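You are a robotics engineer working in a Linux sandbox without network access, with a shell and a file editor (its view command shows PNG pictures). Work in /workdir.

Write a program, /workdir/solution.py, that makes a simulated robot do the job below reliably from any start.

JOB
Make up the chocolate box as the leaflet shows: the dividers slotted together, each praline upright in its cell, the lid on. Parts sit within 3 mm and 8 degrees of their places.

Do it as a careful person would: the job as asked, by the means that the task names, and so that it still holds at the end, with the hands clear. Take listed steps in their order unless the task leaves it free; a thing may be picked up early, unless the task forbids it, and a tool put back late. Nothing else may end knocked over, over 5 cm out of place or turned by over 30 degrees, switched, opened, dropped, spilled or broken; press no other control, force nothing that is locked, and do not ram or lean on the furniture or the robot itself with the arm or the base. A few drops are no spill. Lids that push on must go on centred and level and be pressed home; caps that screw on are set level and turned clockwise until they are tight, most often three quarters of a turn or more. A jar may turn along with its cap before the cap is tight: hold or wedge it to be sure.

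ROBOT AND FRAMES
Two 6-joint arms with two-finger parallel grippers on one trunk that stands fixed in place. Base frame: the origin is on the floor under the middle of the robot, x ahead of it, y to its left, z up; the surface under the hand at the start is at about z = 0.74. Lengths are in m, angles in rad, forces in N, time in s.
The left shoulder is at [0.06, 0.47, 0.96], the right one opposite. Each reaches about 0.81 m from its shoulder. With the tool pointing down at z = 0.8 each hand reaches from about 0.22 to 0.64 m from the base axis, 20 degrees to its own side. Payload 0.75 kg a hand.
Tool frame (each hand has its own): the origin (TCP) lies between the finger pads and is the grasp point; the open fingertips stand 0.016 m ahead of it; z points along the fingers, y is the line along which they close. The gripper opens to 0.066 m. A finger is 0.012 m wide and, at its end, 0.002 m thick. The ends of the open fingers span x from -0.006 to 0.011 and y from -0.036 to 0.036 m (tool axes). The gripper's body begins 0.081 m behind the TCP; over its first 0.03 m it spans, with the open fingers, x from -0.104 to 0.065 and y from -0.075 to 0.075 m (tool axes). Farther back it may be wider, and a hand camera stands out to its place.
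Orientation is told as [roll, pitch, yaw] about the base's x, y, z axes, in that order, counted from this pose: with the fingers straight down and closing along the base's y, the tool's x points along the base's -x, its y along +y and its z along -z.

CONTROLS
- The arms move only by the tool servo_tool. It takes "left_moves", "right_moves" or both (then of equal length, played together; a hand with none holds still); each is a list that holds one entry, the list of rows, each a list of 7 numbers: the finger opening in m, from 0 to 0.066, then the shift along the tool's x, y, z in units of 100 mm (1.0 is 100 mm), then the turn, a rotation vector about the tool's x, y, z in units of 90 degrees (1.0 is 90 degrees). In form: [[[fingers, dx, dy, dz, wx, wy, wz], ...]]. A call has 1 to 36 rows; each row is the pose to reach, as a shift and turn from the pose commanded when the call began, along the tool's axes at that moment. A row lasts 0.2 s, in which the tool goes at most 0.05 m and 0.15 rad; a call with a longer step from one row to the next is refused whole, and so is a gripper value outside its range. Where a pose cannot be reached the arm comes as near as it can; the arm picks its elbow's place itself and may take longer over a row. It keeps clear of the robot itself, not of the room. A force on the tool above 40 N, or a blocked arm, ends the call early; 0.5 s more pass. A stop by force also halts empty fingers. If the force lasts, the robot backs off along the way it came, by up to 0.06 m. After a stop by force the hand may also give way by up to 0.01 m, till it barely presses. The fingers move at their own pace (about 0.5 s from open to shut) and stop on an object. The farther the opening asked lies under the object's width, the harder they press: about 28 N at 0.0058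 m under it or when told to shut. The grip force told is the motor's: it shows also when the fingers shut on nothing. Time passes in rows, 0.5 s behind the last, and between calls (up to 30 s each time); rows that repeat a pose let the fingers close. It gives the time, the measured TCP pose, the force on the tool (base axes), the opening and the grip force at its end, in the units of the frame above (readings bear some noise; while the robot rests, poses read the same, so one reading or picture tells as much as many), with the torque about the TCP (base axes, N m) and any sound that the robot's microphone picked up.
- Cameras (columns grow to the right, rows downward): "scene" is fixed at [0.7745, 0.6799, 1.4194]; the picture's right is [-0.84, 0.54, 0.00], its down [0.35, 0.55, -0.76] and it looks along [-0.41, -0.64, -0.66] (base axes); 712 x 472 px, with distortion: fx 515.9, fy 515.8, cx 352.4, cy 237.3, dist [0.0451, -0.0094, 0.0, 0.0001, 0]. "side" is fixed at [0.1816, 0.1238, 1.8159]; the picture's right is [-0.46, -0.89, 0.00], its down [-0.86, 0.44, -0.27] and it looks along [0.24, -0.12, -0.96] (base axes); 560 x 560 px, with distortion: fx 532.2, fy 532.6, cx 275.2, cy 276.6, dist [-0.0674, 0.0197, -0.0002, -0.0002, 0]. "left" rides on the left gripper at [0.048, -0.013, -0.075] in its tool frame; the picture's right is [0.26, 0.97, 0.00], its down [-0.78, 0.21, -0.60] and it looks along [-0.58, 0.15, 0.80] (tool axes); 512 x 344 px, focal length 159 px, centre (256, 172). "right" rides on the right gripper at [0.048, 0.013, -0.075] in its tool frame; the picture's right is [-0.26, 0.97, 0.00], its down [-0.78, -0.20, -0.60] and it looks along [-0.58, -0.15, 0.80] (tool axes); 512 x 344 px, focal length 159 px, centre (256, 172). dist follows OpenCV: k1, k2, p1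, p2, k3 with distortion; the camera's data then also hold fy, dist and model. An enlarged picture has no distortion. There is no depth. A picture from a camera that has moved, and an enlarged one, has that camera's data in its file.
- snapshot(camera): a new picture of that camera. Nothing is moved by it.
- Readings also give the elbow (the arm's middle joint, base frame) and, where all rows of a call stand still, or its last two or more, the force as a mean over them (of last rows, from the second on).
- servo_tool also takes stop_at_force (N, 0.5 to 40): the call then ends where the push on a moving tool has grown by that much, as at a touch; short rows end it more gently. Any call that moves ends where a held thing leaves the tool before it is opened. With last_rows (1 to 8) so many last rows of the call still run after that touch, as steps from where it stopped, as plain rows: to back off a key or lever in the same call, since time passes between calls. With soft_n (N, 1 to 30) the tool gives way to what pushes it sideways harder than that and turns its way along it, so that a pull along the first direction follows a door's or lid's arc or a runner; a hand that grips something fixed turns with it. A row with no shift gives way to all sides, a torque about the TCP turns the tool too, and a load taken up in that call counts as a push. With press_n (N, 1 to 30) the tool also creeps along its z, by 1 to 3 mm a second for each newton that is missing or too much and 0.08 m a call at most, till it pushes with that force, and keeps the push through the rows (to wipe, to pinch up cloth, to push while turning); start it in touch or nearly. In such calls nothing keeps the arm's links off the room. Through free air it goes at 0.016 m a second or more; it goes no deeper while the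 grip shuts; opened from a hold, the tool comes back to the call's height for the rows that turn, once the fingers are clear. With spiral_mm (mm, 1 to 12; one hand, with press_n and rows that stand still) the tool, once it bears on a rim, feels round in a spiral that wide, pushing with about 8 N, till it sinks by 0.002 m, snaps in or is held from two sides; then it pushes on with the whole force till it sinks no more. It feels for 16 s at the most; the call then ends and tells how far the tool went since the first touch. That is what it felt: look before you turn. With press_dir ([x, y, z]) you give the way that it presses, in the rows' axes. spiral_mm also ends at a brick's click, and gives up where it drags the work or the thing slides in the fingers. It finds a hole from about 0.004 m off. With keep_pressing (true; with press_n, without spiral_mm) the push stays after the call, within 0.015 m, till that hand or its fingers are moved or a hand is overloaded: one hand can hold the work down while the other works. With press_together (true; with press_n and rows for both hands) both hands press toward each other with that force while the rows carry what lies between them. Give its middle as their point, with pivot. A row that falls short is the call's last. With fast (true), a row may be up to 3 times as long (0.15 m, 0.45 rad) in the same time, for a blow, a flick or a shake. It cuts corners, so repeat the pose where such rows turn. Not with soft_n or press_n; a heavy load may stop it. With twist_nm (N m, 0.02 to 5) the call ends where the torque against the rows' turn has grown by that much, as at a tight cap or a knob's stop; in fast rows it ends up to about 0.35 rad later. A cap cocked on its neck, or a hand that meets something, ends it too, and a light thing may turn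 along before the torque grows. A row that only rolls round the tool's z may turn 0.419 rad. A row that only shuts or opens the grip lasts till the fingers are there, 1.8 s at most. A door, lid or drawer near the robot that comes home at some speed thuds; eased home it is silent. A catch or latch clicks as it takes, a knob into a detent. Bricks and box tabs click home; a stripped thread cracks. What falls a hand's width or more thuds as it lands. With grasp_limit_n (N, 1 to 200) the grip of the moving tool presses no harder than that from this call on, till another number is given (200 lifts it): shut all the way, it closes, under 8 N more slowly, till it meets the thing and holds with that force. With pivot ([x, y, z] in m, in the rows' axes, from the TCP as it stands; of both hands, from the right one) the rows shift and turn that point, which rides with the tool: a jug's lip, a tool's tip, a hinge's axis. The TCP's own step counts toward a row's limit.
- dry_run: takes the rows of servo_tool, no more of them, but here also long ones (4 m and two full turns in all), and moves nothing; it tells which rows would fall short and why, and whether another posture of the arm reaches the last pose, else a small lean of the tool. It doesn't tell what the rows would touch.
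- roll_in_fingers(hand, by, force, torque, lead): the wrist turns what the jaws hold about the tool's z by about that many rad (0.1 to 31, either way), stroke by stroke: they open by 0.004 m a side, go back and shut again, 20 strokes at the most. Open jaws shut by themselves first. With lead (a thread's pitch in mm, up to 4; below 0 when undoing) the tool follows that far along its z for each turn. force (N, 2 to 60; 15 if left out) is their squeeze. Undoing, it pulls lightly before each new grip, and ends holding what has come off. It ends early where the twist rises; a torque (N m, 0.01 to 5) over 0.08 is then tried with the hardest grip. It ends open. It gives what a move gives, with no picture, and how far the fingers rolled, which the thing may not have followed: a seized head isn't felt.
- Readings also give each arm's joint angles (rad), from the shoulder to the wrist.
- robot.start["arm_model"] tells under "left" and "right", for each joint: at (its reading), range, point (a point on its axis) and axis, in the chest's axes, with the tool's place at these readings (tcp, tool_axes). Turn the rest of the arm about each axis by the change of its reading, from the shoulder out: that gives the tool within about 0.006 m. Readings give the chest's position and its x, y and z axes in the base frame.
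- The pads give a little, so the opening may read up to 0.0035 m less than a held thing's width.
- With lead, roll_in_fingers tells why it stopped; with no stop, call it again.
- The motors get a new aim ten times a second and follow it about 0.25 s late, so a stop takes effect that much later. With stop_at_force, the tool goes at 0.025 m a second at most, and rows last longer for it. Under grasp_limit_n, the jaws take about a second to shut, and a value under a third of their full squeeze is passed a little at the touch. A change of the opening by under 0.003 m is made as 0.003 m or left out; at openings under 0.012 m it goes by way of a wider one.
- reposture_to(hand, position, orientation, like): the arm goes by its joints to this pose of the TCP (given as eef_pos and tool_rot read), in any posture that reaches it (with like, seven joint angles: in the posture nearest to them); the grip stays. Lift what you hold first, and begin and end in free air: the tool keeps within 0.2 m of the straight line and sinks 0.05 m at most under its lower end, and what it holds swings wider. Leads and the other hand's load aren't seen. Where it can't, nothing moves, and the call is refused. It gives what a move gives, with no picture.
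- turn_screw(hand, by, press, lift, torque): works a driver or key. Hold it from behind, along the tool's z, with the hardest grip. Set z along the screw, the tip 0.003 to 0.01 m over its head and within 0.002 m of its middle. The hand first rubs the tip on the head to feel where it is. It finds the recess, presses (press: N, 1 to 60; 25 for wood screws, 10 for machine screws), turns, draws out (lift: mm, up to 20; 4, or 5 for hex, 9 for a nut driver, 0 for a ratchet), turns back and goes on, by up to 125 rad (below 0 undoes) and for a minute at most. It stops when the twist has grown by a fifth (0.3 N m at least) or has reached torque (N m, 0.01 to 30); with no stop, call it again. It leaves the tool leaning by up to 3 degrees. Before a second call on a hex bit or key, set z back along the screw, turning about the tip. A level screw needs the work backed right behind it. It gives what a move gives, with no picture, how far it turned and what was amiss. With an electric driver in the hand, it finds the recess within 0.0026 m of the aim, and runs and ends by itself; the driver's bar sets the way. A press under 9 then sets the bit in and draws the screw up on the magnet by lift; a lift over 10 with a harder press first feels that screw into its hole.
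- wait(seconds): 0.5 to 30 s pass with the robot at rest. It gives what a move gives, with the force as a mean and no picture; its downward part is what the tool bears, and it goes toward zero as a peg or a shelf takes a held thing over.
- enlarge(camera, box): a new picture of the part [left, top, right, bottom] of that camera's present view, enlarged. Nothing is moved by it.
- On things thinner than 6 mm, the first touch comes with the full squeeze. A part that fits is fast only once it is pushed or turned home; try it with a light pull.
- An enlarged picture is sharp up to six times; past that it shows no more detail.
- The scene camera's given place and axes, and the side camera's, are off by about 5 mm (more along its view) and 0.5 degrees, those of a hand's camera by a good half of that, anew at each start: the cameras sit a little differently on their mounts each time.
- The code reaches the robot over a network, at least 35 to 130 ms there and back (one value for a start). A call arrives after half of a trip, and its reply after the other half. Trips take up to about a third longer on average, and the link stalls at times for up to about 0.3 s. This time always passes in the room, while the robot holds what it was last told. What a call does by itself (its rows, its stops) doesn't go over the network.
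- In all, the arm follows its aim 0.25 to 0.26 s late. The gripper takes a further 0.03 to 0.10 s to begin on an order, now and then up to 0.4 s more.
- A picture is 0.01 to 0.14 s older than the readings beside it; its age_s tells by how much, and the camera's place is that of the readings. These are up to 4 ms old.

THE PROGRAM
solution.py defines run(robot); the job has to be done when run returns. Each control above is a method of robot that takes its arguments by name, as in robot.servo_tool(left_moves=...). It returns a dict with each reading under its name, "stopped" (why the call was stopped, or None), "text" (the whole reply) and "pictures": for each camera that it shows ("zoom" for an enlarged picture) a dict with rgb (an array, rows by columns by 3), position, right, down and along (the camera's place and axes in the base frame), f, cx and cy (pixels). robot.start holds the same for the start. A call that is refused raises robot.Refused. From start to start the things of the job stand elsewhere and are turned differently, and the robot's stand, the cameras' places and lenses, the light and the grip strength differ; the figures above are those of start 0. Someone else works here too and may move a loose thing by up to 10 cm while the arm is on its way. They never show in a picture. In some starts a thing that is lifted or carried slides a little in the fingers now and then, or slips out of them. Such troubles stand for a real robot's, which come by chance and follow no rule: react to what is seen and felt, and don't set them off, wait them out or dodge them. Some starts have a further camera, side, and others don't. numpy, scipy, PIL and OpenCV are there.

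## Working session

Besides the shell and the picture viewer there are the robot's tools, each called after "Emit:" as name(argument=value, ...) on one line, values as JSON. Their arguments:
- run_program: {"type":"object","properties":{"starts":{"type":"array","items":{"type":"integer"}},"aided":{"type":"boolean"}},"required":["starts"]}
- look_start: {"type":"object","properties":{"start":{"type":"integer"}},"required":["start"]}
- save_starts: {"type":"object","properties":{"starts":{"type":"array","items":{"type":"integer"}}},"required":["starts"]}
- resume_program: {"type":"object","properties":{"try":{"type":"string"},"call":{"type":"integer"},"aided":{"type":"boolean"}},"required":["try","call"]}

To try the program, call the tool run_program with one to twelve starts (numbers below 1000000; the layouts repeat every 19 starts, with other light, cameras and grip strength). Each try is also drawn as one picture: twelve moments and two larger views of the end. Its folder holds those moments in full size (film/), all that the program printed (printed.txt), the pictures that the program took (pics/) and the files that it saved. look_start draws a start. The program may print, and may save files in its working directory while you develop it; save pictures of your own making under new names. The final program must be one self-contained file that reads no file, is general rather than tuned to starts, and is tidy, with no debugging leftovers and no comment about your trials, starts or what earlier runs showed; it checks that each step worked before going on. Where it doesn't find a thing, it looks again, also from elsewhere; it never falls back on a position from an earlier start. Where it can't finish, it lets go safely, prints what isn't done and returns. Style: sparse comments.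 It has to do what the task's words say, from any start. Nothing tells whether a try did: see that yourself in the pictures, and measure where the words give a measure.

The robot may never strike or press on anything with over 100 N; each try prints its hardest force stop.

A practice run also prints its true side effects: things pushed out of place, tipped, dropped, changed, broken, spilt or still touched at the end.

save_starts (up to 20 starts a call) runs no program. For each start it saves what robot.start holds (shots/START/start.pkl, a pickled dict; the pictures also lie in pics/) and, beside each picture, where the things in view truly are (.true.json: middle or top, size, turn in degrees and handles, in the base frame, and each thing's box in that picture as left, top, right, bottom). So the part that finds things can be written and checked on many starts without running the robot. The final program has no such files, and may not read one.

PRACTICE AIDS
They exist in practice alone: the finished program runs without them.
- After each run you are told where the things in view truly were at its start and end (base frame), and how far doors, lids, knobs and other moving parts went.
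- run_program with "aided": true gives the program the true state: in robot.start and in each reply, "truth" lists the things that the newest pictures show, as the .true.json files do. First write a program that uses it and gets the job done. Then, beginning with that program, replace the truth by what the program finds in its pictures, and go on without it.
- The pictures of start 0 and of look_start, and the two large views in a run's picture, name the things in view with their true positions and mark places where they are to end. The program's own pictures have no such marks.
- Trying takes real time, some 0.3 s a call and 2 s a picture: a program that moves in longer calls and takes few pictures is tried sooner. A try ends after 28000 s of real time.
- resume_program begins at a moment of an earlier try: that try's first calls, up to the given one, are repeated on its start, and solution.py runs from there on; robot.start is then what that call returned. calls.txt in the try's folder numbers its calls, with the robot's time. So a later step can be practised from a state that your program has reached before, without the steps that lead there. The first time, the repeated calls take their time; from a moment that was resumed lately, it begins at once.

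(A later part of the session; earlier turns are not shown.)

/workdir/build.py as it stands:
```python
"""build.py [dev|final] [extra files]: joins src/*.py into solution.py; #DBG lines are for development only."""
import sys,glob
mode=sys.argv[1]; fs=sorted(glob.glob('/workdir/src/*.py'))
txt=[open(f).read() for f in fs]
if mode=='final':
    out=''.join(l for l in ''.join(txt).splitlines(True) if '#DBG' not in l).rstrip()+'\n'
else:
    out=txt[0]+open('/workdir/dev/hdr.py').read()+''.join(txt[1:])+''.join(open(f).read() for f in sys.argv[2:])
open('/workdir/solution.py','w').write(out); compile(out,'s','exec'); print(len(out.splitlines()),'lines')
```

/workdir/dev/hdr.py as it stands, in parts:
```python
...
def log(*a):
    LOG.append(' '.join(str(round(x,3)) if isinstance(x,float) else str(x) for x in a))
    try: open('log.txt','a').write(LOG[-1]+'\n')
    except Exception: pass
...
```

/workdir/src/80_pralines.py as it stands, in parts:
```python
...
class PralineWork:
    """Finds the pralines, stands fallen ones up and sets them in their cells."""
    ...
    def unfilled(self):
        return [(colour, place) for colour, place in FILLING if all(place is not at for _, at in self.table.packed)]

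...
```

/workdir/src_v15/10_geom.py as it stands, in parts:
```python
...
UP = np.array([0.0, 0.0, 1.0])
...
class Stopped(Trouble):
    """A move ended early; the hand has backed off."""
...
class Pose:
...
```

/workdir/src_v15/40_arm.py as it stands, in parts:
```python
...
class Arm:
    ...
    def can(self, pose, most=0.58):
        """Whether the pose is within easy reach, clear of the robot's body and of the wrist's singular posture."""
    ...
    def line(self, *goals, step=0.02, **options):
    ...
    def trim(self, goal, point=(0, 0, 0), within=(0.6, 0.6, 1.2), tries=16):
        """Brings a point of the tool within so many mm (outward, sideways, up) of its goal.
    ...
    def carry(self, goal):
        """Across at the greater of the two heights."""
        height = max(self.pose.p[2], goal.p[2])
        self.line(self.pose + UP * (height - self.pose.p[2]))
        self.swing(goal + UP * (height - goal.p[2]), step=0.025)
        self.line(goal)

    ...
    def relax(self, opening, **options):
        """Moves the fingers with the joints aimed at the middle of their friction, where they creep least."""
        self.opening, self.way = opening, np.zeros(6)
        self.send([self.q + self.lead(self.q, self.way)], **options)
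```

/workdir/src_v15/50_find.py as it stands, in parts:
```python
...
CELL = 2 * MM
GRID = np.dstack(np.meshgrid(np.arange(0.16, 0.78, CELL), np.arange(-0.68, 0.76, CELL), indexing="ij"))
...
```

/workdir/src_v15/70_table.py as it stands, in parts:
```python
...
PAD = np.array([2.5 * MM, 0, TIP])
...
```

```bash
cd /workdir && cat src/10_geom.py src/40_arm.py && cat dev/st.sh && cat dev/chk.py
```

```text
"""Makes up the chocolate box: dividers, pralines, lid."""
import re
from collections import Counter
from contextlib import suppress
from copy import copy
from functools import cache, partial
from itertools import combinations, product

import cv2
import numpy as np
from scipy.optimize import least_squares
from scipy.spatial import ConvexHull
from scipy.spatial.transform import Rotation

MM = 1e-3
DEG = np.pi / 180
UP = np.array([0.0, 0.0, 1.0])


class Trouble(Exception):
    """A step did not work out."""


class Stopped(Trouble):
    """A move ended early; the hand has backed off."""


# ---------------------------------------------------------------- geometry

def turn(vector):
    return cv2.Rodrigues(np.array(vector, float))[0]


def turn_of(R):
    return Rotation.from_matrix(R).as_rotvec()


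def about_z(angle):
    return turn([0, 0, angle])


def wrap(angle, period=2 * np.pi):
    return (angle + period / 2) % period - period / 2


def norm(v):
    return float(np.linalg.norm(v))


def heading(v):
    return float(np.arctan2(v[1], v[0]))


def pointing_down(yaw, lean=0.0):
    """Tool axes that face along yaw, with the fingers leaning forward by lean."""
    return about_z(yaw) @ turn([0, -lean, 0]) @ np.diag([-1.0, 1.0, -1.0])


class Pose:
    def __init__(self, p=(0, 0, 0), R=np.eye(3)):
        self.p, self.R = np.array(p, float), np.array(R, float)

    def __matmul__(self, other):
        if isinstance(other, Pose):
            return Pose(self.p + self.R @ other.p, self.R @ other.R)
        return np.asarray(other, float) @ self.R.T + self.p

    def __add__(self, shift):
        return Pose(self.p + shift, self.R)

    @property
    def inv(self):
        return Pose(-self.R.T @ self.p, self.R.T)

    @property
    def yaw(self):
        return heading(self.R[:, 0])

    @property
    def tilt(self):
        return float(np.arccos(np.clip(self.R[2, 2], -1, 1)))

    @property
    def vector(self):
        return np.r_[self.p, turn_of(self.R)]


def moved(vector):
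    return Pose(vector[:3], turn(vector[3:]))


def flat(x, y, z, yaw):
    return Pose([x, y, z], about_z(yaw))


# ---------------------------------------------------------------- arms

JOINTS = [0, 1, 3, 4, 5, 6]
WIDE = 0.066
WRIST = np.array([0, 0, -0.2])
BASE_FRONT, BASE_TOP, POST, TRUNK = 0.19, 0.855, 0.13, 0.14


class Chain:
    """Kinematics of one arm."""

    def __init__(self, start, side):
        model = start["arm_model"][side]
        chest = Pose(start["chest position"], Rotation.from_matrix(np.array(start["chest axes"]).T).as_matrix())
        self.rest, self.limits = np.array(model["at"])[JOINTS], np.array(model["range"])[JOINTS]
        self.points = chest @ np.array(model["point"])[JOINTS]
        axes = np.array(model["axis"])[JOINTS] @ chest.R.T
        self.axes = axes / np.linalg.norm(axes, axis=1, keepdims=True)
        self.tool = chest @ Pose(model["tcp"], Rotation.from_matrix(np.array(model["tool_axes"]).T).as_matrix())
        self.shoulder = self.points[1]

    def frames(self, q):
        frames = [Pose()]
        for axis, point, angle in zip(self.axes, self.points, q - self.rest):
            R = turn(axis * angle)
            frames.append(frames[-1] @ Pose(point - R @ point, R))
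        return frames

    def pose(self, q):
        return self.frames(q)[-1] @ self.tool

    def joints(self, goal, seed=None):
        if seed is None:
            swing, way = heading(goal @ WRIST - self.shoulder), self.axes[0, 2]
            q = np.array([way * swing, 0.5, 1.3, 0, 1.3, wrap(way * (swing + np.pi / 2 - heading(goal.R[:, 1])))])
        else:
            q = np.array(seed)
        for _ in range(40):
            frames = self.frames(q)
            pose = frames[-1] @ self.tool
            miss = np.r_[goal.p - pose.p, turn_of(goal.R @ pose.R.T)]
            if np.abs(miss).max() < 1e-6:
                if seed is None:
                    q[5] = wrap(q[5])
                return q
            axes = np.array([f.R @ axis for f, axis in zip(frames, self.axes)])
            points = np.array([f @ point for f, point in zip(frames, self.points)])
            slopes = np.c_[np.cross(axes, pose.p - points), axes].T
            change = np.linalg.solve(slopes.T @ slopes + 1e-6 * np.eye(6), slopes.T @ miss)
            q += change * min(1, 0.4 / np.abs(change).max())
        return None


class Arm:
    """Moves by true poses: offsets hold the calibration; the aim leads each joint by its sag and friction."""

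    def __init__(self, robot, side):
        self.robot, self.side, self.chain = robot, side, Chain(robot.start, side)
        self.outward = np.sign(self.chain.shoulder[1])
        self.offsets, self.way, self.learned = np.zeros(6), np.zeros(6), np.zeros((2, 6))
        self.opening = WIDE
        self.read(robot.start)
        self.lens = View(robot.start["pictures"][side])
        self.balance = colour_balance(self.lens.rgb)
        self.given_mount = self.mount = self.chain.pose(self.q).inv @ self.lens.pose
        self.anchor()

    def read(self, reply):
        R = Rotation.from_euler("xyz", reply[self.side + "_tool_rot"]).as_matrix() @ pointing_down(0)
        self.q = np.array(reply[self.side + "_joint angles"])[JOINTS]
        exact = self.chain.joints(Pose(reply[self.side + "_eef_pos"], R), self.q)
        self.q = self.q if exact is None else exact
        self.gap = reply[self.side + "_finger_gap"]
        self.force = np.array(reply[self.side + "_wrist_force"])
        self.reply = reply

    @property
    def pose(self):
        return self.chain.pose(self.q + self.offsets)

    @property
    def camera(self):
        return self.pose @ self.mount

    def lead(self, q, way):
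        out = norm((self.chain.pose(q) @ WRIST - self.chain.shoulder)[:2]) - 0.4
        sag = np.array([0, -0.8 - 3.3 * out, -0.48, 0, 0, 0])
        friction = np.array([0.1, 0.75 + 1.5 * out, 0.32, 0.2, 0.27, 0.22])
        return (sag + way * friction) * DEG + ((1 - way) * self.learned[0] + (1 + way) * self.learned[1]) / 2

    def bearing(self, point):
        return heading(point - self.chain.shoulder)

    def stretch(self, pose):
        return norm(pose @ WRIST - self.chain.shoulder)

    def can(self, pose, most=0.58):
        """Whether the pose is within easy reach, clear of the robot's body and of the wrist's singular posture."""
        hand = pose @ HAND_POINTS
        at_body = (np.hypot(*(hand - self.chain.shoulder).T[:2]) < POST) | (np.hypot(*hand.T[:2]) < TRUNK)
        if self.stretch(pose) > most or (at_body | (hand[:, 0] < BASE_FRONT) & (hand[:, 2] < BASE_TOP)).any():
            return False
        q = self.chain.joints(pose)
        if q is None or q[4] <= 0.15:
            return False
        to_limits = ((q - self.offsets)[:, None] - self.chain.limits) * [1, -1]
        return bool((to_limits.min(1) > [0.12, 0.04, 0.12, 0.12, 0.12, 0.12]).all())

    def hulls(self):
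        pose, frames = self.pose, self.chain.frames(self.q + self.offsets)
        cube = np.array(cuboid(*[(-0.045, 0.045)] * 3))
        forearm = np.vstack([frames[3] @ self.chain.points[2] + cube, pose @ WRIST + cube])
        return [pose @ hull for hull in finger_hulls(self.gap) + HAND_HULLS] + [forearm]

    def play(self, aims, **options):
        """Plays joint aims as rows; tells whether they ran to their end."""
        for first in range(0, len(aims), 36):
            origin, rows = self.chain.pose(self.aim).inv, []
            for self.aim in aims[first:first + 36]:
                step = (origin @ self.chain.pose(self.aim)).vector
                rows.append([float(v) for v in (self.opening, *step[:3] * 10, *step[3:] * 2 / np.pi)])
            self.read(self.robot.servo_tool(**{self.side + "_moves": [rows]}, **options))
            shortfall = max(map(float, re.findall(r"short by ([\d.]+) m", self.reply["text"])), default=0)
            if 'out of reach' in self.reply['text']: log('SHORTFALL',[l for l in self.reply['text'].splitlines() if 'reach' in l])  #DBG
            if self.reply["stopped"] or shortfall > 2.5 * MM:
                log('STOP',self.side,self.reply["stopped"],self.force,self.reply['t'],self.pose)  #DBG
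                return False
        return True

    def send(self, aims, **options):
        if not self.play(aims, **options):
            reason = (self.reply["stopped"] or f"{self.side} hand: out of reach").split(";")[0]
            print(f"Backing off: {reason}.")
            self.back_off()
            raise Stopped(reason)

    def anchor(self):
        """Rows count from a command that cannot be read; this sets it outright."""
        self.aim = self.q + self.lead(self.q, self.way)
        pose = self.chain.pose(self.aim)
        angles = Rotation.from_matrix(pose.R @ pointing_down(0)).as_euler("xyz")
        before=self.q  #DBG
        with suppress(self.robot.Refused):
            self.read(self.robot.reposture_to(hand=self.side, position=pose.p.tolist(), orientation=angles.tolist(),
                                              like=list(self.reply[self.side + "_joint angles"])))
        log('anchor',self.side,((self.q-before)/DEG).round(1),(self.learned/DEG).round(1).tolist(),self.reply['stopped'])  #DBG

    def back_off(self):
        start = self.aim = self.q
        end = self.chain.joints(self.chain.pose(start) + UP * 0.04, start)
        self.play([start + (end - start) * k / 6 for k in range(1, 7)] if end is not None else [start])
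        self.way = np.sign(self.q - start) * (np.abs(self.q - start) > 0.3 * DEG)
        self.anchor()

    def learn(self, before):
        lag = self.aim - self.q - self.lead(self.q, self.way)
        for row, way in zip(self.learned, (-1, 1)):
            row += 0.3 * np.clip(lag, -0.6 * DEG, 0.6 * DEG) * (self.way == way) * ((self.q - before) * way > 0.25 * DEG)

    def follow(self, path, **options):
        """Leads the joints along these true angles."""
        aims, aim, at, before = [], self.aim, self.q.copy(), self.q
        for q in path:
            q = q - self.offsets
            go = np.abs(q - at) > 0.1 * DEG
            self.way, at = np.where(go, np.sign(q - at), self.way), np.where(go, q, at)
            last, aim = aim, np.where(go, q + self.lead(q, self.way), aim)
            count = self.rows_between(last, aim, 0.048, 0.145)
            aims += [last + (aim - last) * k / count for k in range(1, count + 1)]
        self.send(aims, **options)
        self.learn(before)

    def rows_between(self, a, b, shift, angle):
        for count in range(1, 200):
            poses = [self.chain.pose(a + (b - a) * k / count) for k in range(count + 1)]
            steps = np.array([(p.inv @ q).vector for p, q in zip(poses, poses[1:])])
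            if (np.linalg.norm(steps.reshape(-1, 2, 3), axis=-1) <= [shift, angle]).all():
                break
        return count

    def line(self, *goals, step=0.02, **options):
        path, q, at = [], self.q + self.offsets, self.pose
        for goal in goals:
            spin = turn_of(goal.R @ at.R.T)
            count = int(max(norm(goal.p - at.p) / step, norm(spin) / min(0.12, 12 * step))) + 1
            for k in np.arange(1, count + 1) / count:
                q = self.chain.joints(Pose(at.p + (goal.p - at.p) * k, turn(spin * k) @ at.R), q)
                if q is None:
                    raise Trouble("a place is out of reach")
                path.append(q)
            at = goal
        self.follow(path, **options)

    def slopes(self, point):
        """How each joint moves a point of the tool outward, sideways and up, and how it turns the tool about z."""
        frames = self.chain.frames(self.q + self.offsets)
        axes = np.array([f.R @ axis for f, axis in zip(frames, self.chain.axes)])
        pivots = np.array([f @ pivot for f, pivot in zip(frames, self.chain.points)])
        R = about_z(self.bearing(self.pose.p))
        return np.c_[np.cross(axes, self.pose @ point - pivots) @ R, axes[:, 2]].T, R

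    def trim(self, goal, point=(0, 0, 0), within=(0.6, 0.6, 1.2), tries=16):
        """Brings a point of the tool within so many mm (outward, sideways, up) of its goal.

        The joints stick and slip by about a millimetre, so it tries repeatedly and with as few as will do."""
        within, extra = np.r_[np.array(within) * MM, 0.7 * DEG], np.zeros(6)
        trail=[]  #DBG
        for attempt in range(tries + 1):
            slopes, R = self.slopes(point)
            miss = np.r_[(goal @ point - self.pose @ point) @ R, turn_of(goal.R @ self.pose.R.T)[2]]
            trail.append(miss[:3]*1e3)  #DBG
            good = (np.abs(miss) < within * max(1, 2 * attempt / tries)).all()
            if good or attempt == tries or norm(miss[:3]) > 0.02:
                log('     trim',attempt,good,(miss/[MM,MM,MM,DEG]).round(1),np.min(trail,0).round(1),np.max(trail,0).round(1))  #DBG
                return good
            joints = np.array([4 if abs(slopes[0, 4]) > 0.11 else 2, 0, 1, 5])
            change, active = np.zeros(6), np.zeros(4, bool)
            for _ in range(3):
                active |= np.abs(miss - slopes @ change) > 0.9 * within
                change[joints[active]] = np.linalg.lstsq(slopes[active][:, joints[active]], miss[active], rcond=0.02)[0]
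            change *= min(1, 1.5 * DEG / np.abs(change).max())
            before, self.way = self.q, np.sign(change)
            extra *= np.sign(extra) == self.way
            self.send([self.q + 0.8 * change + extra + self.lead(self.q, self.way)])
            self.learn(before)
            stuck = (self.q - before) * self.way < 0.35 * np.abs(change)
            extra = stuck * np.clip(extra + self.way * np.array([0.07, 0.14, 0.1, 0, 0.13, 0.15]) * DEG, -DEG, DEG)

    def swing(self, goal, step=0.035, **options):
        a, b = self.q + self.offsets, self.chain.joints(goal)
        if b is None:
            raise Trouble("a place is out of reach")
        count = self.rows_between(a, b, step, 4 * step)
        self.follow([a + (b - a) * k / count for k in range(1, count + 1)], **options)

    def carry(self, goal):
        """Across at the greater of the two heights."""
        height = max(self.pose.p[2], goal.p[2])
        self.line(self.pose + UP * (height - self.pose.p[2]))
        self.swing(goal + UP * (height - goal.p[2]), step=0.025)
        self.line(goal)

    def grip(self, opening, **options):
        self.opening = opening
        self.send([self.aim], **options)

    def relax(self, opening, **options):
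        """Moves the fingers with the joints aimed at the middle of their friction, where they creep least."""
        self.opening, self.way = opening, np.zeros(6)
        self.send([self.q + self.lead(self.q, self.way)], **options)

for d in /workdir/runs/$1_*; do echo $(basename $d) $(grep -c NUDGE $d/log.txt) nudges $(grep -c STOP $d/log.txt) stops $(grep -c stand_up $d/log.txt) standups $(grep -c PACK $d/log.txt) packs $(grep -c CHECK $d/log.txt) checks $(grep -c 'lid gripped' $d/log.txt) lid $(grep -c carry $d/log.txt) carry $(grep -c pinched $d/log.txt) pinched $(grep -c squared $d/log.txt) squared; done
for d in /workdir/runs/$1_*; do awk -v d=$(basename $d) '/^STEP/{s=$0} /^STOP/{print d, "|", substr(s,6,16), "|", $0}' $d/log.txt; done | sed 's/; the commanded pose is now the measured one//' | cut -c1-190
# usage: chk.py file ; lines: start | box x y yaw | 8 pralines x y (order red gold blue white blue white gold red)
import sys,re,glob,numpy as np
np.set_printoptions(precision=1,suppress=True,linewidth=200)
C='RGBWBWGR'; ALL=[]
for l in open(sys.argv[1]):
    v=[float(x) for x in l.replace('|',' ').split()]
    if not v: continue
    s,bx,by,yaw=v[:4]; P=np.array(v[4:]).reshape(-1,2); a=np.radians(yaw)
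    if np.sin(a)<0: a+=np.pi
    R=np.array([[np.cos(a),-np.sin(a)],[np.sin(a),np.cos(a)]]); L=(P-[bx,by])@R
    cells=np.array([(60-40*k,side*20) for side in (-1,1) for k in range(4)])
    idx=[np.linalg.norm(L-c,axis=1).argmin() for c in cells]; E=L[idx]-cells
    ok=''.join(C[i] for i in idx)=='RGBWBWGR'
    rot=(E[:,1]*cells[:,0]-E[:,0]*cells[:,1]).sum()/(cells**2).sum(); rot=np.clip(rot,-.0087,.0087); E2=E-rot*np.c_[-cells[:,1],cells[:,0]]
    print(int(s),'order',ok,'r',np.linalg.norm(E2,axis=1),'mean(base)',E2.mean(0)@R.T,'sd',E2.std(0))
    ALL.append(E2@R.T)
A=np.array(ALL); print('base: mean',A.mean((0,1)),'sd',A.std((0,1)).round(2).tolist(),'within-run sd',(A-A.mean(1,keepdims=True)).std((0,1)).round(2).tolist(),'run-mean sd',A.mean(1).std(0).round(2).tolist())
```

```bash
cd /workdir && cat > dev/x23.py <<'EOF'

_put=PralineWork.put
_drops=[]
def _drop_put(self,colour,place,R):
    table,arm=self.table,self.arm
    k=8-len(self.unfilled())
    rng=np.random.default_rng(int(abs(table.right.q[0])*1e6))
    if k not in _drops and k in (0,2,4,6,7):
        for _ in range(20):
            if rng.random()<0.5: at=np.array([rng.choice([-1,1])*rng.uniform(.094,.098),rng.uniform(-.04,.04),0])
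            else: at=np.array([rng.uniform(-.08,.08),rng.choice([-1,1])*rng.uniform(.054,.058),0])
            p=table.box@at
            i=np.round((p[:2]-GRID[0,0])/CELL).astype(int)
            if table.front[i[0],i[1]]<0.05: continue
            goal=Pose(p+UP*rng.uniform(.04,.046)-R@self.held.p,R)
            if arm.can(goal,.6) and arm.can(goal+UP*.02,.6):
                _drops.append(k)
                arm.carry(goal+UP*.02); arm.line(goal); arm.trim(goal,PAD,(1.2,1.2,2),6)
                arm.relax(arm.gap+.005)
                arm.line(arm.pose+UP*.03)
                log('DROP',k,colour,(at*1e3).round())
                raise Stopped('dropped')
    return _put(self,colour,place,R)
PralineWork.put=_drop_put
EOF
python3 build.py dev dev/x23.py
```

```text
2458 lines
```

Emit:
run_program(starts=[246,301,302,303,304,305,306,307], aided=true)

```text
start 246: the program ran to its end; ended at 808 s after 645 calls; force stops 0; side effects: none; picture: runs/054_start246/film.png
truly, at the start (base frame, m): chocolate box middle [0.489, 0.162, 0.755], turned 78.0 degrees; long divider middle [0.556, 0.43, 0.756], turned -89.0 degrees; short divider middle [0.485, 0.509, 0.756], turned -89.0 degrees; short divider middle [0.487, 0.389, 0.756], turned -89.0 degrees; short divider middle [0.422, 0.378, 0.756], turned -89.0 degrees; red praline middle [0.383, -0.045, 0.756], turned 37.0 degrees; gold praline middle [0.434, -0.232, 0.756], turned 74.0 degrees; blue praline middle [0.53, -0.025, 0.757], turned 117.0 degrees; white praline middle [0.469, -0.029, 0.756], turned -58.0 degrees; blue praline middle [0.322, 0.029, 0.75], turned -91.0 degrees; white praline middle [0.333, -0.275, 0.756], turned 135.0 degrees; gold praline middle [0.557, -0.154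, 0.756], turned -17.0 degrees; red praline middle [0.443, 0.01, 0.75], turned 117.0 degrees; chocolate box lid middle [0.34, 0.374, 0.765], turned -101.0 degrees; chocolate box parts board middle [0.423, -0.144, 0.743], turned -91.0 degrees
truly, at the end (base frame, m): chocolate box middle [0.36, 0.091, 0.755], turned 149.0 degrees; long divider middle [0.359, 0.091, 0.753], turned -30.0 degrees; short divider middle [0.394, 0.071, 0.754], turned -120.0 degrees; short divider middle [0.359, 0.091, 0.754], turned 60.0 degrees; short divider middle [0.325, 0.112, 0.753], turned 60.0 degrees; red praline middle [0.455, 0.067, 0.75], turned 53.0 degrees; gold praline middle [0.352, 0.119, 0.753], turned 104.0 degrees; blue praline middle [0.387, 0.098, 0.754], turned 126.0 degrees; white praline middle [0.333, 0.085, 0.753], turned -43.0 degrees; blue praline middle [0.298, 0.105, 0.754], turned 35.0 degrees; white praline middle [0.422, 0.078, 0.753], turned 165.0 degrees; gold praline middle [0.44, 0.041, 0.75], turned 32.0 degrees; red praline middle [0.318, 0.138, 0.753], turned 102.0 degrees; chocolate box lid middle [0.335, 0.375, 0.765], turned -101.0 degrees; chocolate box parts board middle [0.435, 0.448, 0.746], turned -89.0 degrees; chocolate box parts board middle [0.423, -0.144, 0.743], turned -91.0 degrees
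Backing off: stopped in row 5 (right hand): the held thing left the tool.
Giving up: a praline is out of reach. Not done: the pralines, checking the filling, the lid.

start 301: the program ran to its end; ended at 1798 s after 1257 calls; force stops 0; side effects: none; picture: runs/054_start301/film.png
truly, at the start (base frame, m): chocolate box middle [0.522, 0.086, 0.755], turned 147.0 degrees; long divider middle [0.55, 0.314, 0.756], turned -99.0 degrees; short divider middle [0.494, 0.404, 0.756], turned -99.0 degrees; short divider middle [0.475, 0.285, 0.756], turned -99.0 degrees; short divider middle [0.409, 0.285, 0.756], turned -99.0 degrees; red praline middle [0.496, -0.109, 0.756], turned -31.0 degrees; gold praline middle [0.403, -0.293, 0.756], turned 30.0 degrees; blue praline middle [0.426, -0.34, 0.757], turned -130.0 degrees; white praline middle [0.308, -0.102, 0.756], turned -29.0 degrees; blue praline middle [0.448, -0.207, 0.757], turned 30.0 degrees; white praline middle [0.52, -0.225, 0.756], turned -176.0 degrees; gold praline middle [0.528, -0.271, 0.756], turned 79.0 degrees; red praline middle [0.574, -0.297, 0.756], turned 78.0 degrees; chocolate box lid middle [0.382, 0.475, 0.765], turned -135.0 degrees; chocolate box parts board middle [0.455, -0.225, 0.743], turned -87.0 degrees; chocolate box parts board middle [0.44, 0.351, 0.746], turned -99.0 degrees
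truly, at the end (base frame, m): chocolate box middle [0.308, 0.028, 0.755], turned 92.0 degrees; long divider middle [0.307, 0.028, 0.753], turned -88.0 degrees; short divider middle [0.307, 0.028, 0.753], turned 2.0 degrees; short divider middle [0.309, -0.012, 0.753], turned -179.0 degrees; short divider middle [0.306, 0.068, 0.753], turned -178.0 degrees; red praline middle [0.325, 0.09, 0.753], turned -15.0 degrees; gold praline middle [0.326, 0.05, 0.753], turned 47.0 degrees; blue praline middle [0.286, 0.088, 0.754], turned 141.0 degrees; white praline middle [0.327, -0.03, 0.753], turned -42.0 degrees; blue praline middle [0.327, 0.008, 0.754], turned 47.0 degrees; white praline middle [0.288, 0.046, 0.753], turned -169.0 degrees; gold praline middle [0.289, 0.008, 0.753], turned 145.0 degrees; red praline middle [0.312, 0.122, 0.75], turned 75.0 degrees; chocolate box lid middle [0.379, 0.476, 0.765], turned -135.0 degrees; chocolate box parts board middle [0.437, 0.352, 0.746], turned -99.0 degrees; chocolate box parts board middle [0.455, -0.225, 0.743], turned -87.0 degrees
Backing off: right hand: out of reach.
Backing off: stopped in row 4 (left hand): the held thing left the tool.
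Backing off: right hand: out of reach.
Giving up: a praline is not found. Not done: the pralines, checking the filling, the lid.

start 302: the program ran to its end; ended at 1123 s after 797 calls; force stops 0; side effects: none; picture: runs/054_start302/film.png
truly, at the start (base frame, m): chocolate box middle [0.468, 0.045, 0.755], turned -76.0 degrees; long divider middle [0.515, 0.274, 0.756], turned -90.0 degrees; short divider middle [0.444, 0.354, 0.756], turned -90.0 degrees; short divider middle [0.445, 0.234, 0.756], turned -90.0 degrees; short divider middle [0.381, 0.223, 0.756], turned -90.0 degrees; red praline middle [0.391, -0.405, 0.756], turned -91.0 degrees; gold praline middle [0.355, -0.149, 0.756], turned 134.0 degrees; blue praline middle [0.391, -0.323, 0.757], turned 24.0 degrees; white praline middle [0.269, -0.178, 0.756], turned -49.0 degrees; blue praline middle [0.501, -0.304, 0.757], turned -111.0 degrees; white praline middle [0.466, -0.378, 0.756], turned -84.0 degrees; gold praline middle [0.522, -0.177, 0.756], turned -111.0 degrees; red praline middle [0.454, -0.214, 0.756], turned -31.0 degrees; chocolate box lid middle [0.373, 0.399, 0.765], turned 83.0 degrees; chocolate box parts board middle [0.396, -0.278, 0.743], turned -93.0 degrees; chocolate box parts board middle [0.4, 0.293, 0.746], turned -90.0 degrees
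truly, at the end (base frame, m): chocolate box middle [0.293, 0.033, 0.755], turned -67.0 degrees; long divider middle [0.293, 0.032, 0.753], turned -67.0 degrees; short divider middle [0.277, 0.069, 0.753], turned 23.0 degrees; short divider middle [0.309, -0.005, 0.753], turned 22.0 degrees; short divider middle [0.293, 0.032, 0.753], turned 23.0 degrees; red praline middle [0.376, -0.01, 0.75], turned -23.0 degrees; gold praline middle [0.304, 0.059, 0.753], turned 156.0 degrees; blue praline middle [0.319, 0.022, 0.754], turned 98.0 degrees; white praline middle [0.334, -0.014, 0.753], turned -70.0 degrees; blue praline middle [0.252, 0.118, 0.752], turned -20.0 degrees; white praline middle [0.466, -0.378, 0.756], turned -84.0 degrees; gold praline middle [0.522, -0.177, 0.756], turned -111.0 degrees; red praline middle [0.288, 0.096, 0.753], turned 22.0 degrees; chocolate box lid middle [0.373, 0.399, 0.765], turned 83.0 degrees; chocolate box parts board middle [0.4, 0.294, 0.746], turned -90.0 degrees; chocolate box parts board middle [0.396, -0.278, 0.743], turned -93.0 degrees
Backing off: right hand: out of reach.
Backing off: right hand: out of reach.
Giving up: a praline is not found. Not done: the pralines, checking the filling, the lid.

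start 303: the program ran to its end; ended at 1132 s after 929 calls; force stops 0; side effects: none; picture: runs/054_start303/film.png
truly, at the start (base frame, m): chocolate box middle [0.489, 0.162, 0.755], turned 78.0 degrees; long divider middle [0.556, 0.43, 0.756], turned -89.0 degrees; short divider middle [0.485, 0.509, 0.756], turned -89.0 degrees; short divider middle [0.487, 0.389, 0.756], turned -89.0 degrees; short divider middle [0.422, 0.378, 0.756], turned -89.0 degrees; red praline middle [0.383, -0.045, 0.756], turned 37.0 degrees; gold praline middle [0.434, -0.232, 0.756], turned 74.0 degrees; blue praline middle [0.53, -0.025, 0.757], turned 117.0 degrees; white praline middle [0.469, -0.029, 0.756], turned -58.0 degrees; blue praline middle [0.322, 0.029, 0.75], turned -91.0 degrees; white praline middle [0.333, -0.275, 0.756], turned 135.0 degrees; gold praline middle [0.557, -0.154, 0.756], turned -17.0 degrees; red praline middle [0.443, 0.01, 0.75], turned 117.0 degrees; chocolate box lid middle [0.34, 0.374, 0.765], turned -101.0 degrees; chocolate box parts board middle [0.423, -0.144, 0.743], turned -91.0 degrees; chocolate box parts board middle [0.441, 0.448, 0.746], turned -89.0 degrees
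truly, at the end (base frame, m): chocolate box middle [0.358, 0.089, 0.755], turned 149.0 degrees; long divider middle [0.358, 0.089, 0.753], turned -31.0 degrees; short divider middle [0.392, 0.068, 0.753], turned -121.0 degrees; short divider middle [0.358, 0.089, 0.753], turned 60.0 degrees; short divider middle [0.323, 0.109, 0.753], turned 58.0 degrees; red praline middle [0.399, 0.042, 0.753], turned -61.0 degrees; gold praline middle [0.352, 0.117, 0.753], turned 118.0 degrees; blue praline middle [0.297, 0.102, 0.754], turned 29.0 degrees; white praline middle [0.331, 0.082, 0.753], turned -44.0 degrees; blue praline middle [0.386, 0.095, 0.754], turned 75.0 degrees; white praline middle [0.42, 0.075, 0.753], turned 165.0 degrees; gold praline middle [0.365, 0.062, 0.753], turned 16.0 degrees; red praline middle [0.318, 0.136, 0.753], turned 87.0 degrees; chocolate box lid middle [0.357, 0.089, 0.776], turned -31.0 degrees; chocolate box parts board middle [0.437, 0.448, 0.746], turned -89.0 degrees; chocolate box parts board middle [0.423, -0.144, 0.743], turned -91.0 degrees
The chocolate box is made up.

start 304: the program ran to its end; ended at 1251 s after 891 calls; force stops 0; side effects: none; picture: runs/054_start304/film.png
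truly, at the start (base frame, m): chocolate box middle [0.457, 0.015, 0.755], turned -112.0 degrees; long divider middle [0.558, 0.287, 0.756], turned -102.0 degrees; short divider middle [0.507, 0.38, 0.756], turned -102.0 degrees; short divider middle [0.482, 0.263, 0.756], turned -102.0 degrees; short divider middle [0.416, 0.267, 0.756], turned -102.0 degrees; red praline middle [0.374, -0.179, 0.756], turned -118.0 degrees; gold praline middle [0.29, -0.151, 0.753], turned -178.0 degrees; blue praline middle [0.31, -0.217, 0.757], turned -153.0 degrees; white praline middle [0.507, -0.338, 0.756], turned 77.0 degrees; blue praline middle [0.583, -0.221, 0.757], turned -34.0 degrees; white praline middle [0.521, -0.279, 0.756], turned 93.0 degrees; gold praline middle [0.326, -0.328, 0.756], turned 179.0 degrees; red praline middle [0.418, -0.289, 0.756], turned 136.0 degrees; chocolate box lid middle [0.354, 0.351, 0.765], turned -102.0 degrees; chocolate box parts board middle [0.456, -0.265, 0.743], turned -77.0 degrees; chocolate box parts board middle [0.45, 0.331, 0.746], turned -102.0 degrees
truly, at the end (base frame, m): chocolate box middle [0.31, 0.039, 0.755], turned -90.0 degrees; long divider middle [0.31, 0.039, 0.753], turned -89.0 degrees; short divider middle [0.309, 0.039, 0.753], turned 0.0 degrees; short divider middle [0.31, -0.001, 0.753], turned 180.0 degrees; short divider middle [0.309, 0.079, 0.753], turned -180.0 degrees; red praline middle [0.329, 0.099, 0.753], turned -104.0 degrees; gold praline middle [0.455, -0.211, 0.756], turned 113.0 degrees; blue praline middle [0.329, 0.019, 0.754], turned -179.0 degrees; white praline middle [0.329, -0.021, 0.753], turned 113.0 degrees; blue praline middle [0.275, 0.139, 0.751], turned 132.0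 degrees; white praline middle [0.521, -0.279, 0.756], turned 93.0 degrees; gold praline middle [0.329, 0.059, 0.753], turned -167.0 degrees; red praline middle [0.43, 0.118, 0.75], turned -148.0 degrees; chocolate box lid middle [0.352, 0.352, 0.765], turned -102.0 degrees; chocolate box parts board middle [0.447, 0.332, 0.746], turned -102.0 degrees; chocolate box parts board middle [0.456, -0.265, 0.743], turned -77.0 degrees
Giving up: a praline is not found. Not done: the pralines, checking the filling, the lid.

start 305: the program ran to its end; ended at 1583 s after 1220 calls; force stops 0; side effects: none; picture: runs/054_start305/film.png
truly, at the start (base frame, m): chocolate box middle [0.522, 0.037, 0.755], turned 97.0 degrees; long divider middle [0.62, 0.272, 0.756], turned -90.0 degrees; short divider middle [0.55, 0.352, 0.756], turned -90.0 degrees; short divider middle [0.551, 0.232, 0.756], turned -90.0 degrees; short divider middle [0.486, 0.222, 0.756], turned -90.0 degrees; red praline middle [0.489, -0.145, 0.75], turned 105.0 degrees; gold praline middle [0.549, -0.206, 0.756], turned -149.0 degrees; blue praline middle [0.435, -0.294, 0.757], turned 80.0 degrees; white praline middle [0.358, -0.25, 0.756], turned 101.0 degrees; blue praline middle [0.5, -0.248, 0.757], turned 15.0 degrees; white praline middle [0.557, -0.425, 0.756], turned 144.0 degrees; gold praline middle [0.415, -0.351, 0.756], turned 154.0 degrees; red praline middle [0.41, -0.233, 0.756], turned 51.0 degrees; chocolate box lid middle [0.424, 0.406, 0.765], turned -96.0 degrees; chocolate box parts board middle [0.507, -0.302, 0.743], turned -89.0 degrees; chocolate box parts board middle [0.505, 0.292, 0.746], turned -90.0 degrees
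truly, at the end (base frame, m): chocolate box middle [0.365, 0.046, 0.755], turned 93.0 degrees; long divider middle [0.365, 0.046, 0.753], turned -87.0 degrees; short divider middle [0.367, 0.006, 0.753], turned -178.0 degrees; short divider middle [0.363, 0.086, 0.753], turned -177.0 degrees; short divider middle [0.365, 0.046, 0.753], turned -176.0 degrees; red praline middle [0.381, 0.108, 0.753], turned 122.0 degrees; gold praline middle [0.347, 0.025, 0.753], turned 138.0 degrees; blue praline middle [0.342, 0.105, 0.754], turned 33.0 degrees; white praline middle [0.387, -0.013, 0.753], turned 119.0 degrees; blue praline middle [0.385, 0.026, 0.754], turned 32.0 degrees; white praline middle [0.344, 0.064, 0.753], turned -109.0 degrees; gold praline middle [0.383, 0.067, 0.753], turned -172.0 degrees; red praline middle [0.349, -0.015, 0.753], turned -48.0 degrees; chocolate box lid middle [0.364, 0.047, 0.776], turned -87.0 degrees; chocolate box parts board middle [0.507, -0.302, 0.743], turned -89.0 degrees; chocolate box parts board middle [0.507, 0.292, 0.746], turned -90.0 degrees
The chocolate box is made up.

start 306: the program ran to its end; ended at 2471 s after 1553 calls; force stops 0; side effects: none; picture: runs/054_start306/film.png
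truly, at the start (base frame, m): chocolate box middle [0.465, 0.044, 0.755], turned -91.0 degrees; long divider middle [0.55, 0.292, 0.756], turned -90.0 degrees; short divider middle [0.48, 0.373, 0.756], turned -90.0 degrees; short divider middle [0.479, 0.253, 0.756], turned -90.0 degrees; short divider middle [0.414, 0.243, 0.756], turned -90.0 degrees; red praline middle [0.318, -0.335, 0.756], turned 123.0 degrees; gold praline middle [0.449, -0.388, 0.753], turned -113.0 degrees; blue praline middle [0.52, -0.281, 0.757], turned -40.0 degrees; white praline middle [0.332, -0.274, 0.756], turned 103.0 degrees; blue praline middle [0.396, -0.355, 0.757], turned -33.0 degrees; white praline middle [0.313, -0.232, 0.756], turned -174.0 degrees; gold praline middle [0.435, -0.196, 0.756], turned -34.0 degrees; red praline middle [0.586, -0.277, 0.756], turned 94.0 degrees; chocolate box lid middle [0.312, 0.249, 0.764], turned 93.0 degrees; chocolate box parts board middle [0.448, -0.24, 0.743], turned -90.0 degrees; chocolate box parts board middle [0.435, 0.313, 0.746], turned -90.0 degrees
truly, at the end (base frame, m): chocolate box middle [0.311, 0.033, 0.755], turned -90.0 degrees; long divider middle [0.31, 0.033, 0.754], turned -90.0 degrees; short divider middle [0.31, 0.034, 0.753], turned 180.0 degrees; short divider middle [0.31, 0.073, 0.753], turned -180.0 degrees; short divider middle [0.31, -0.006, 0.754], turned -180.0 degrees; red praline middle [0.327, 0.128, 0.75], turned 167.0 degrees; gold praline middle [0.291, 0.013, 0.753], turned -91.0 degrees; blue praline middle [0.329, 0.013, 0.754], turned -27.0 degrees; white praline middle [0.33, -0.026, 0.753], turned 117.0 degrees; blue praline middle [0.291, 0.093, 0.754], turned -166.0 degrees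; white praline middle [0.291, 0.053, 0.753], turned 169.0 degrees; gold praline middle [0.33, 0.054, 0.753], turned -19.0 degrees; red praline middle [0.33, 0.093, 0.753], turned 138.0 degrees; chocolate box lid middle [0.31, 0.249, 0.764], turned 93.0 degrees; chocolate box parts board middle [0.435, 0.313, 0.746], turned -90.0 degrees; chocolate box parts board middle [0.439, -0.239, 0.743], turned -92.0 degrees
Giving up: a praline is not found. Not done: the pralines, checking the filling, the lid.

start 307: the program ran to its end; ended at 1558 s after 1158 calls; force stops 0; side effects: none; picture: runs/054_start307/film.png
truly, at the start (base frame, m): chocolate box middle [0.515, 0.122, 0.755], turned 157.0 degrees; long divider middle [0.574, 0.383, 0.756], turned -86.0 degrees; short divider middle [0.498, 0.457, 0.756], turned -86.0 degrees; short divider middle [0.507, 0.338, 0.756], turned -86.0 degrees; short divider middle [0.443, 0.323, 0.756], turned -86.0 degrees; red praline middle [0.27, -0.236, 0.751], turned 93.0 degrees; gold praline middle [0.491, -0.261, 0.756], turned 99.0 degrees; blue praline middle [0.329, -0.06, 0.757], turned -133.0 degrees; white praline middle [0.466, -0.023, 0.75], turned -46.0 degrees; blue praline middle [0.56, -0.239, 0.757], turned 115.0 degrees; white praline middle [0.394, -0.108, 0.756], turned 106.0 degrees; gold praline middle [0.41, -0.236, 0.756], turned -143.0 degrees; red praline middle [0.367, -0.323, 0.756], turned 58.0 degrees; chocolate box lid middle [0.36, 0.387, 0.765], turned -86.0 degrees; chocolate box parts board middle [0.451, -0.198, 0.743], turned -95.0 degrees; chocolate box parts board middle [0.458, 0.394, 0.746], turned -86.0 degrees
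truly, at the end (base frame, m): chocolate box middle [0.363, 0.063, 0.755], turned 150.0 degrees; long divider middle [0.364, 0.063, 0.753], turned -30.0 degrees; short divider middle [0.363, 0.063, 0.753], turned 60.0 degrees; short divider middle [0.398, 0.043, 0.753], turned 60.0 degrees; short divider middle [0.329, 0.084, 0.754], turned 59.0 degrees; red praline middle [0.404, 0.015, 0.753], turned 102.0 degrees; gold praline middle [0.371, 0.036, 0.753], turned 111.0 degrees; blue praline middle [0.302, 0.076, 0.754], turned -180.0 degrees; white praline middle [0.336, 0.056, 0.753], turned -46.0 degrees; blue praline middle [0.391, 0.07, 0.754], turned 145.0 degrees; white praline middle [0.425, 0.05, 0.753], turned 107.0 degrees; gold praline middle [0.356, 0.09, 0.753], turned -97.0 degrees; red praline middle [0.322, 0.11, 0.753], turned 112.0 degrees; chocolate box lid middle [0.363, 0.063, 0.776], turned -30.0 degrees; chocolate box parts board middle [0.463, 0.395, 0.746], turned -86.0 degrees; chocolate box parts board middle [0.451, -0.198, 0.743], turned -95.0 degrees
Backing off: stopped in row 4 (right hand): the held thing left the tool.
The chocolate box is made up.
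```

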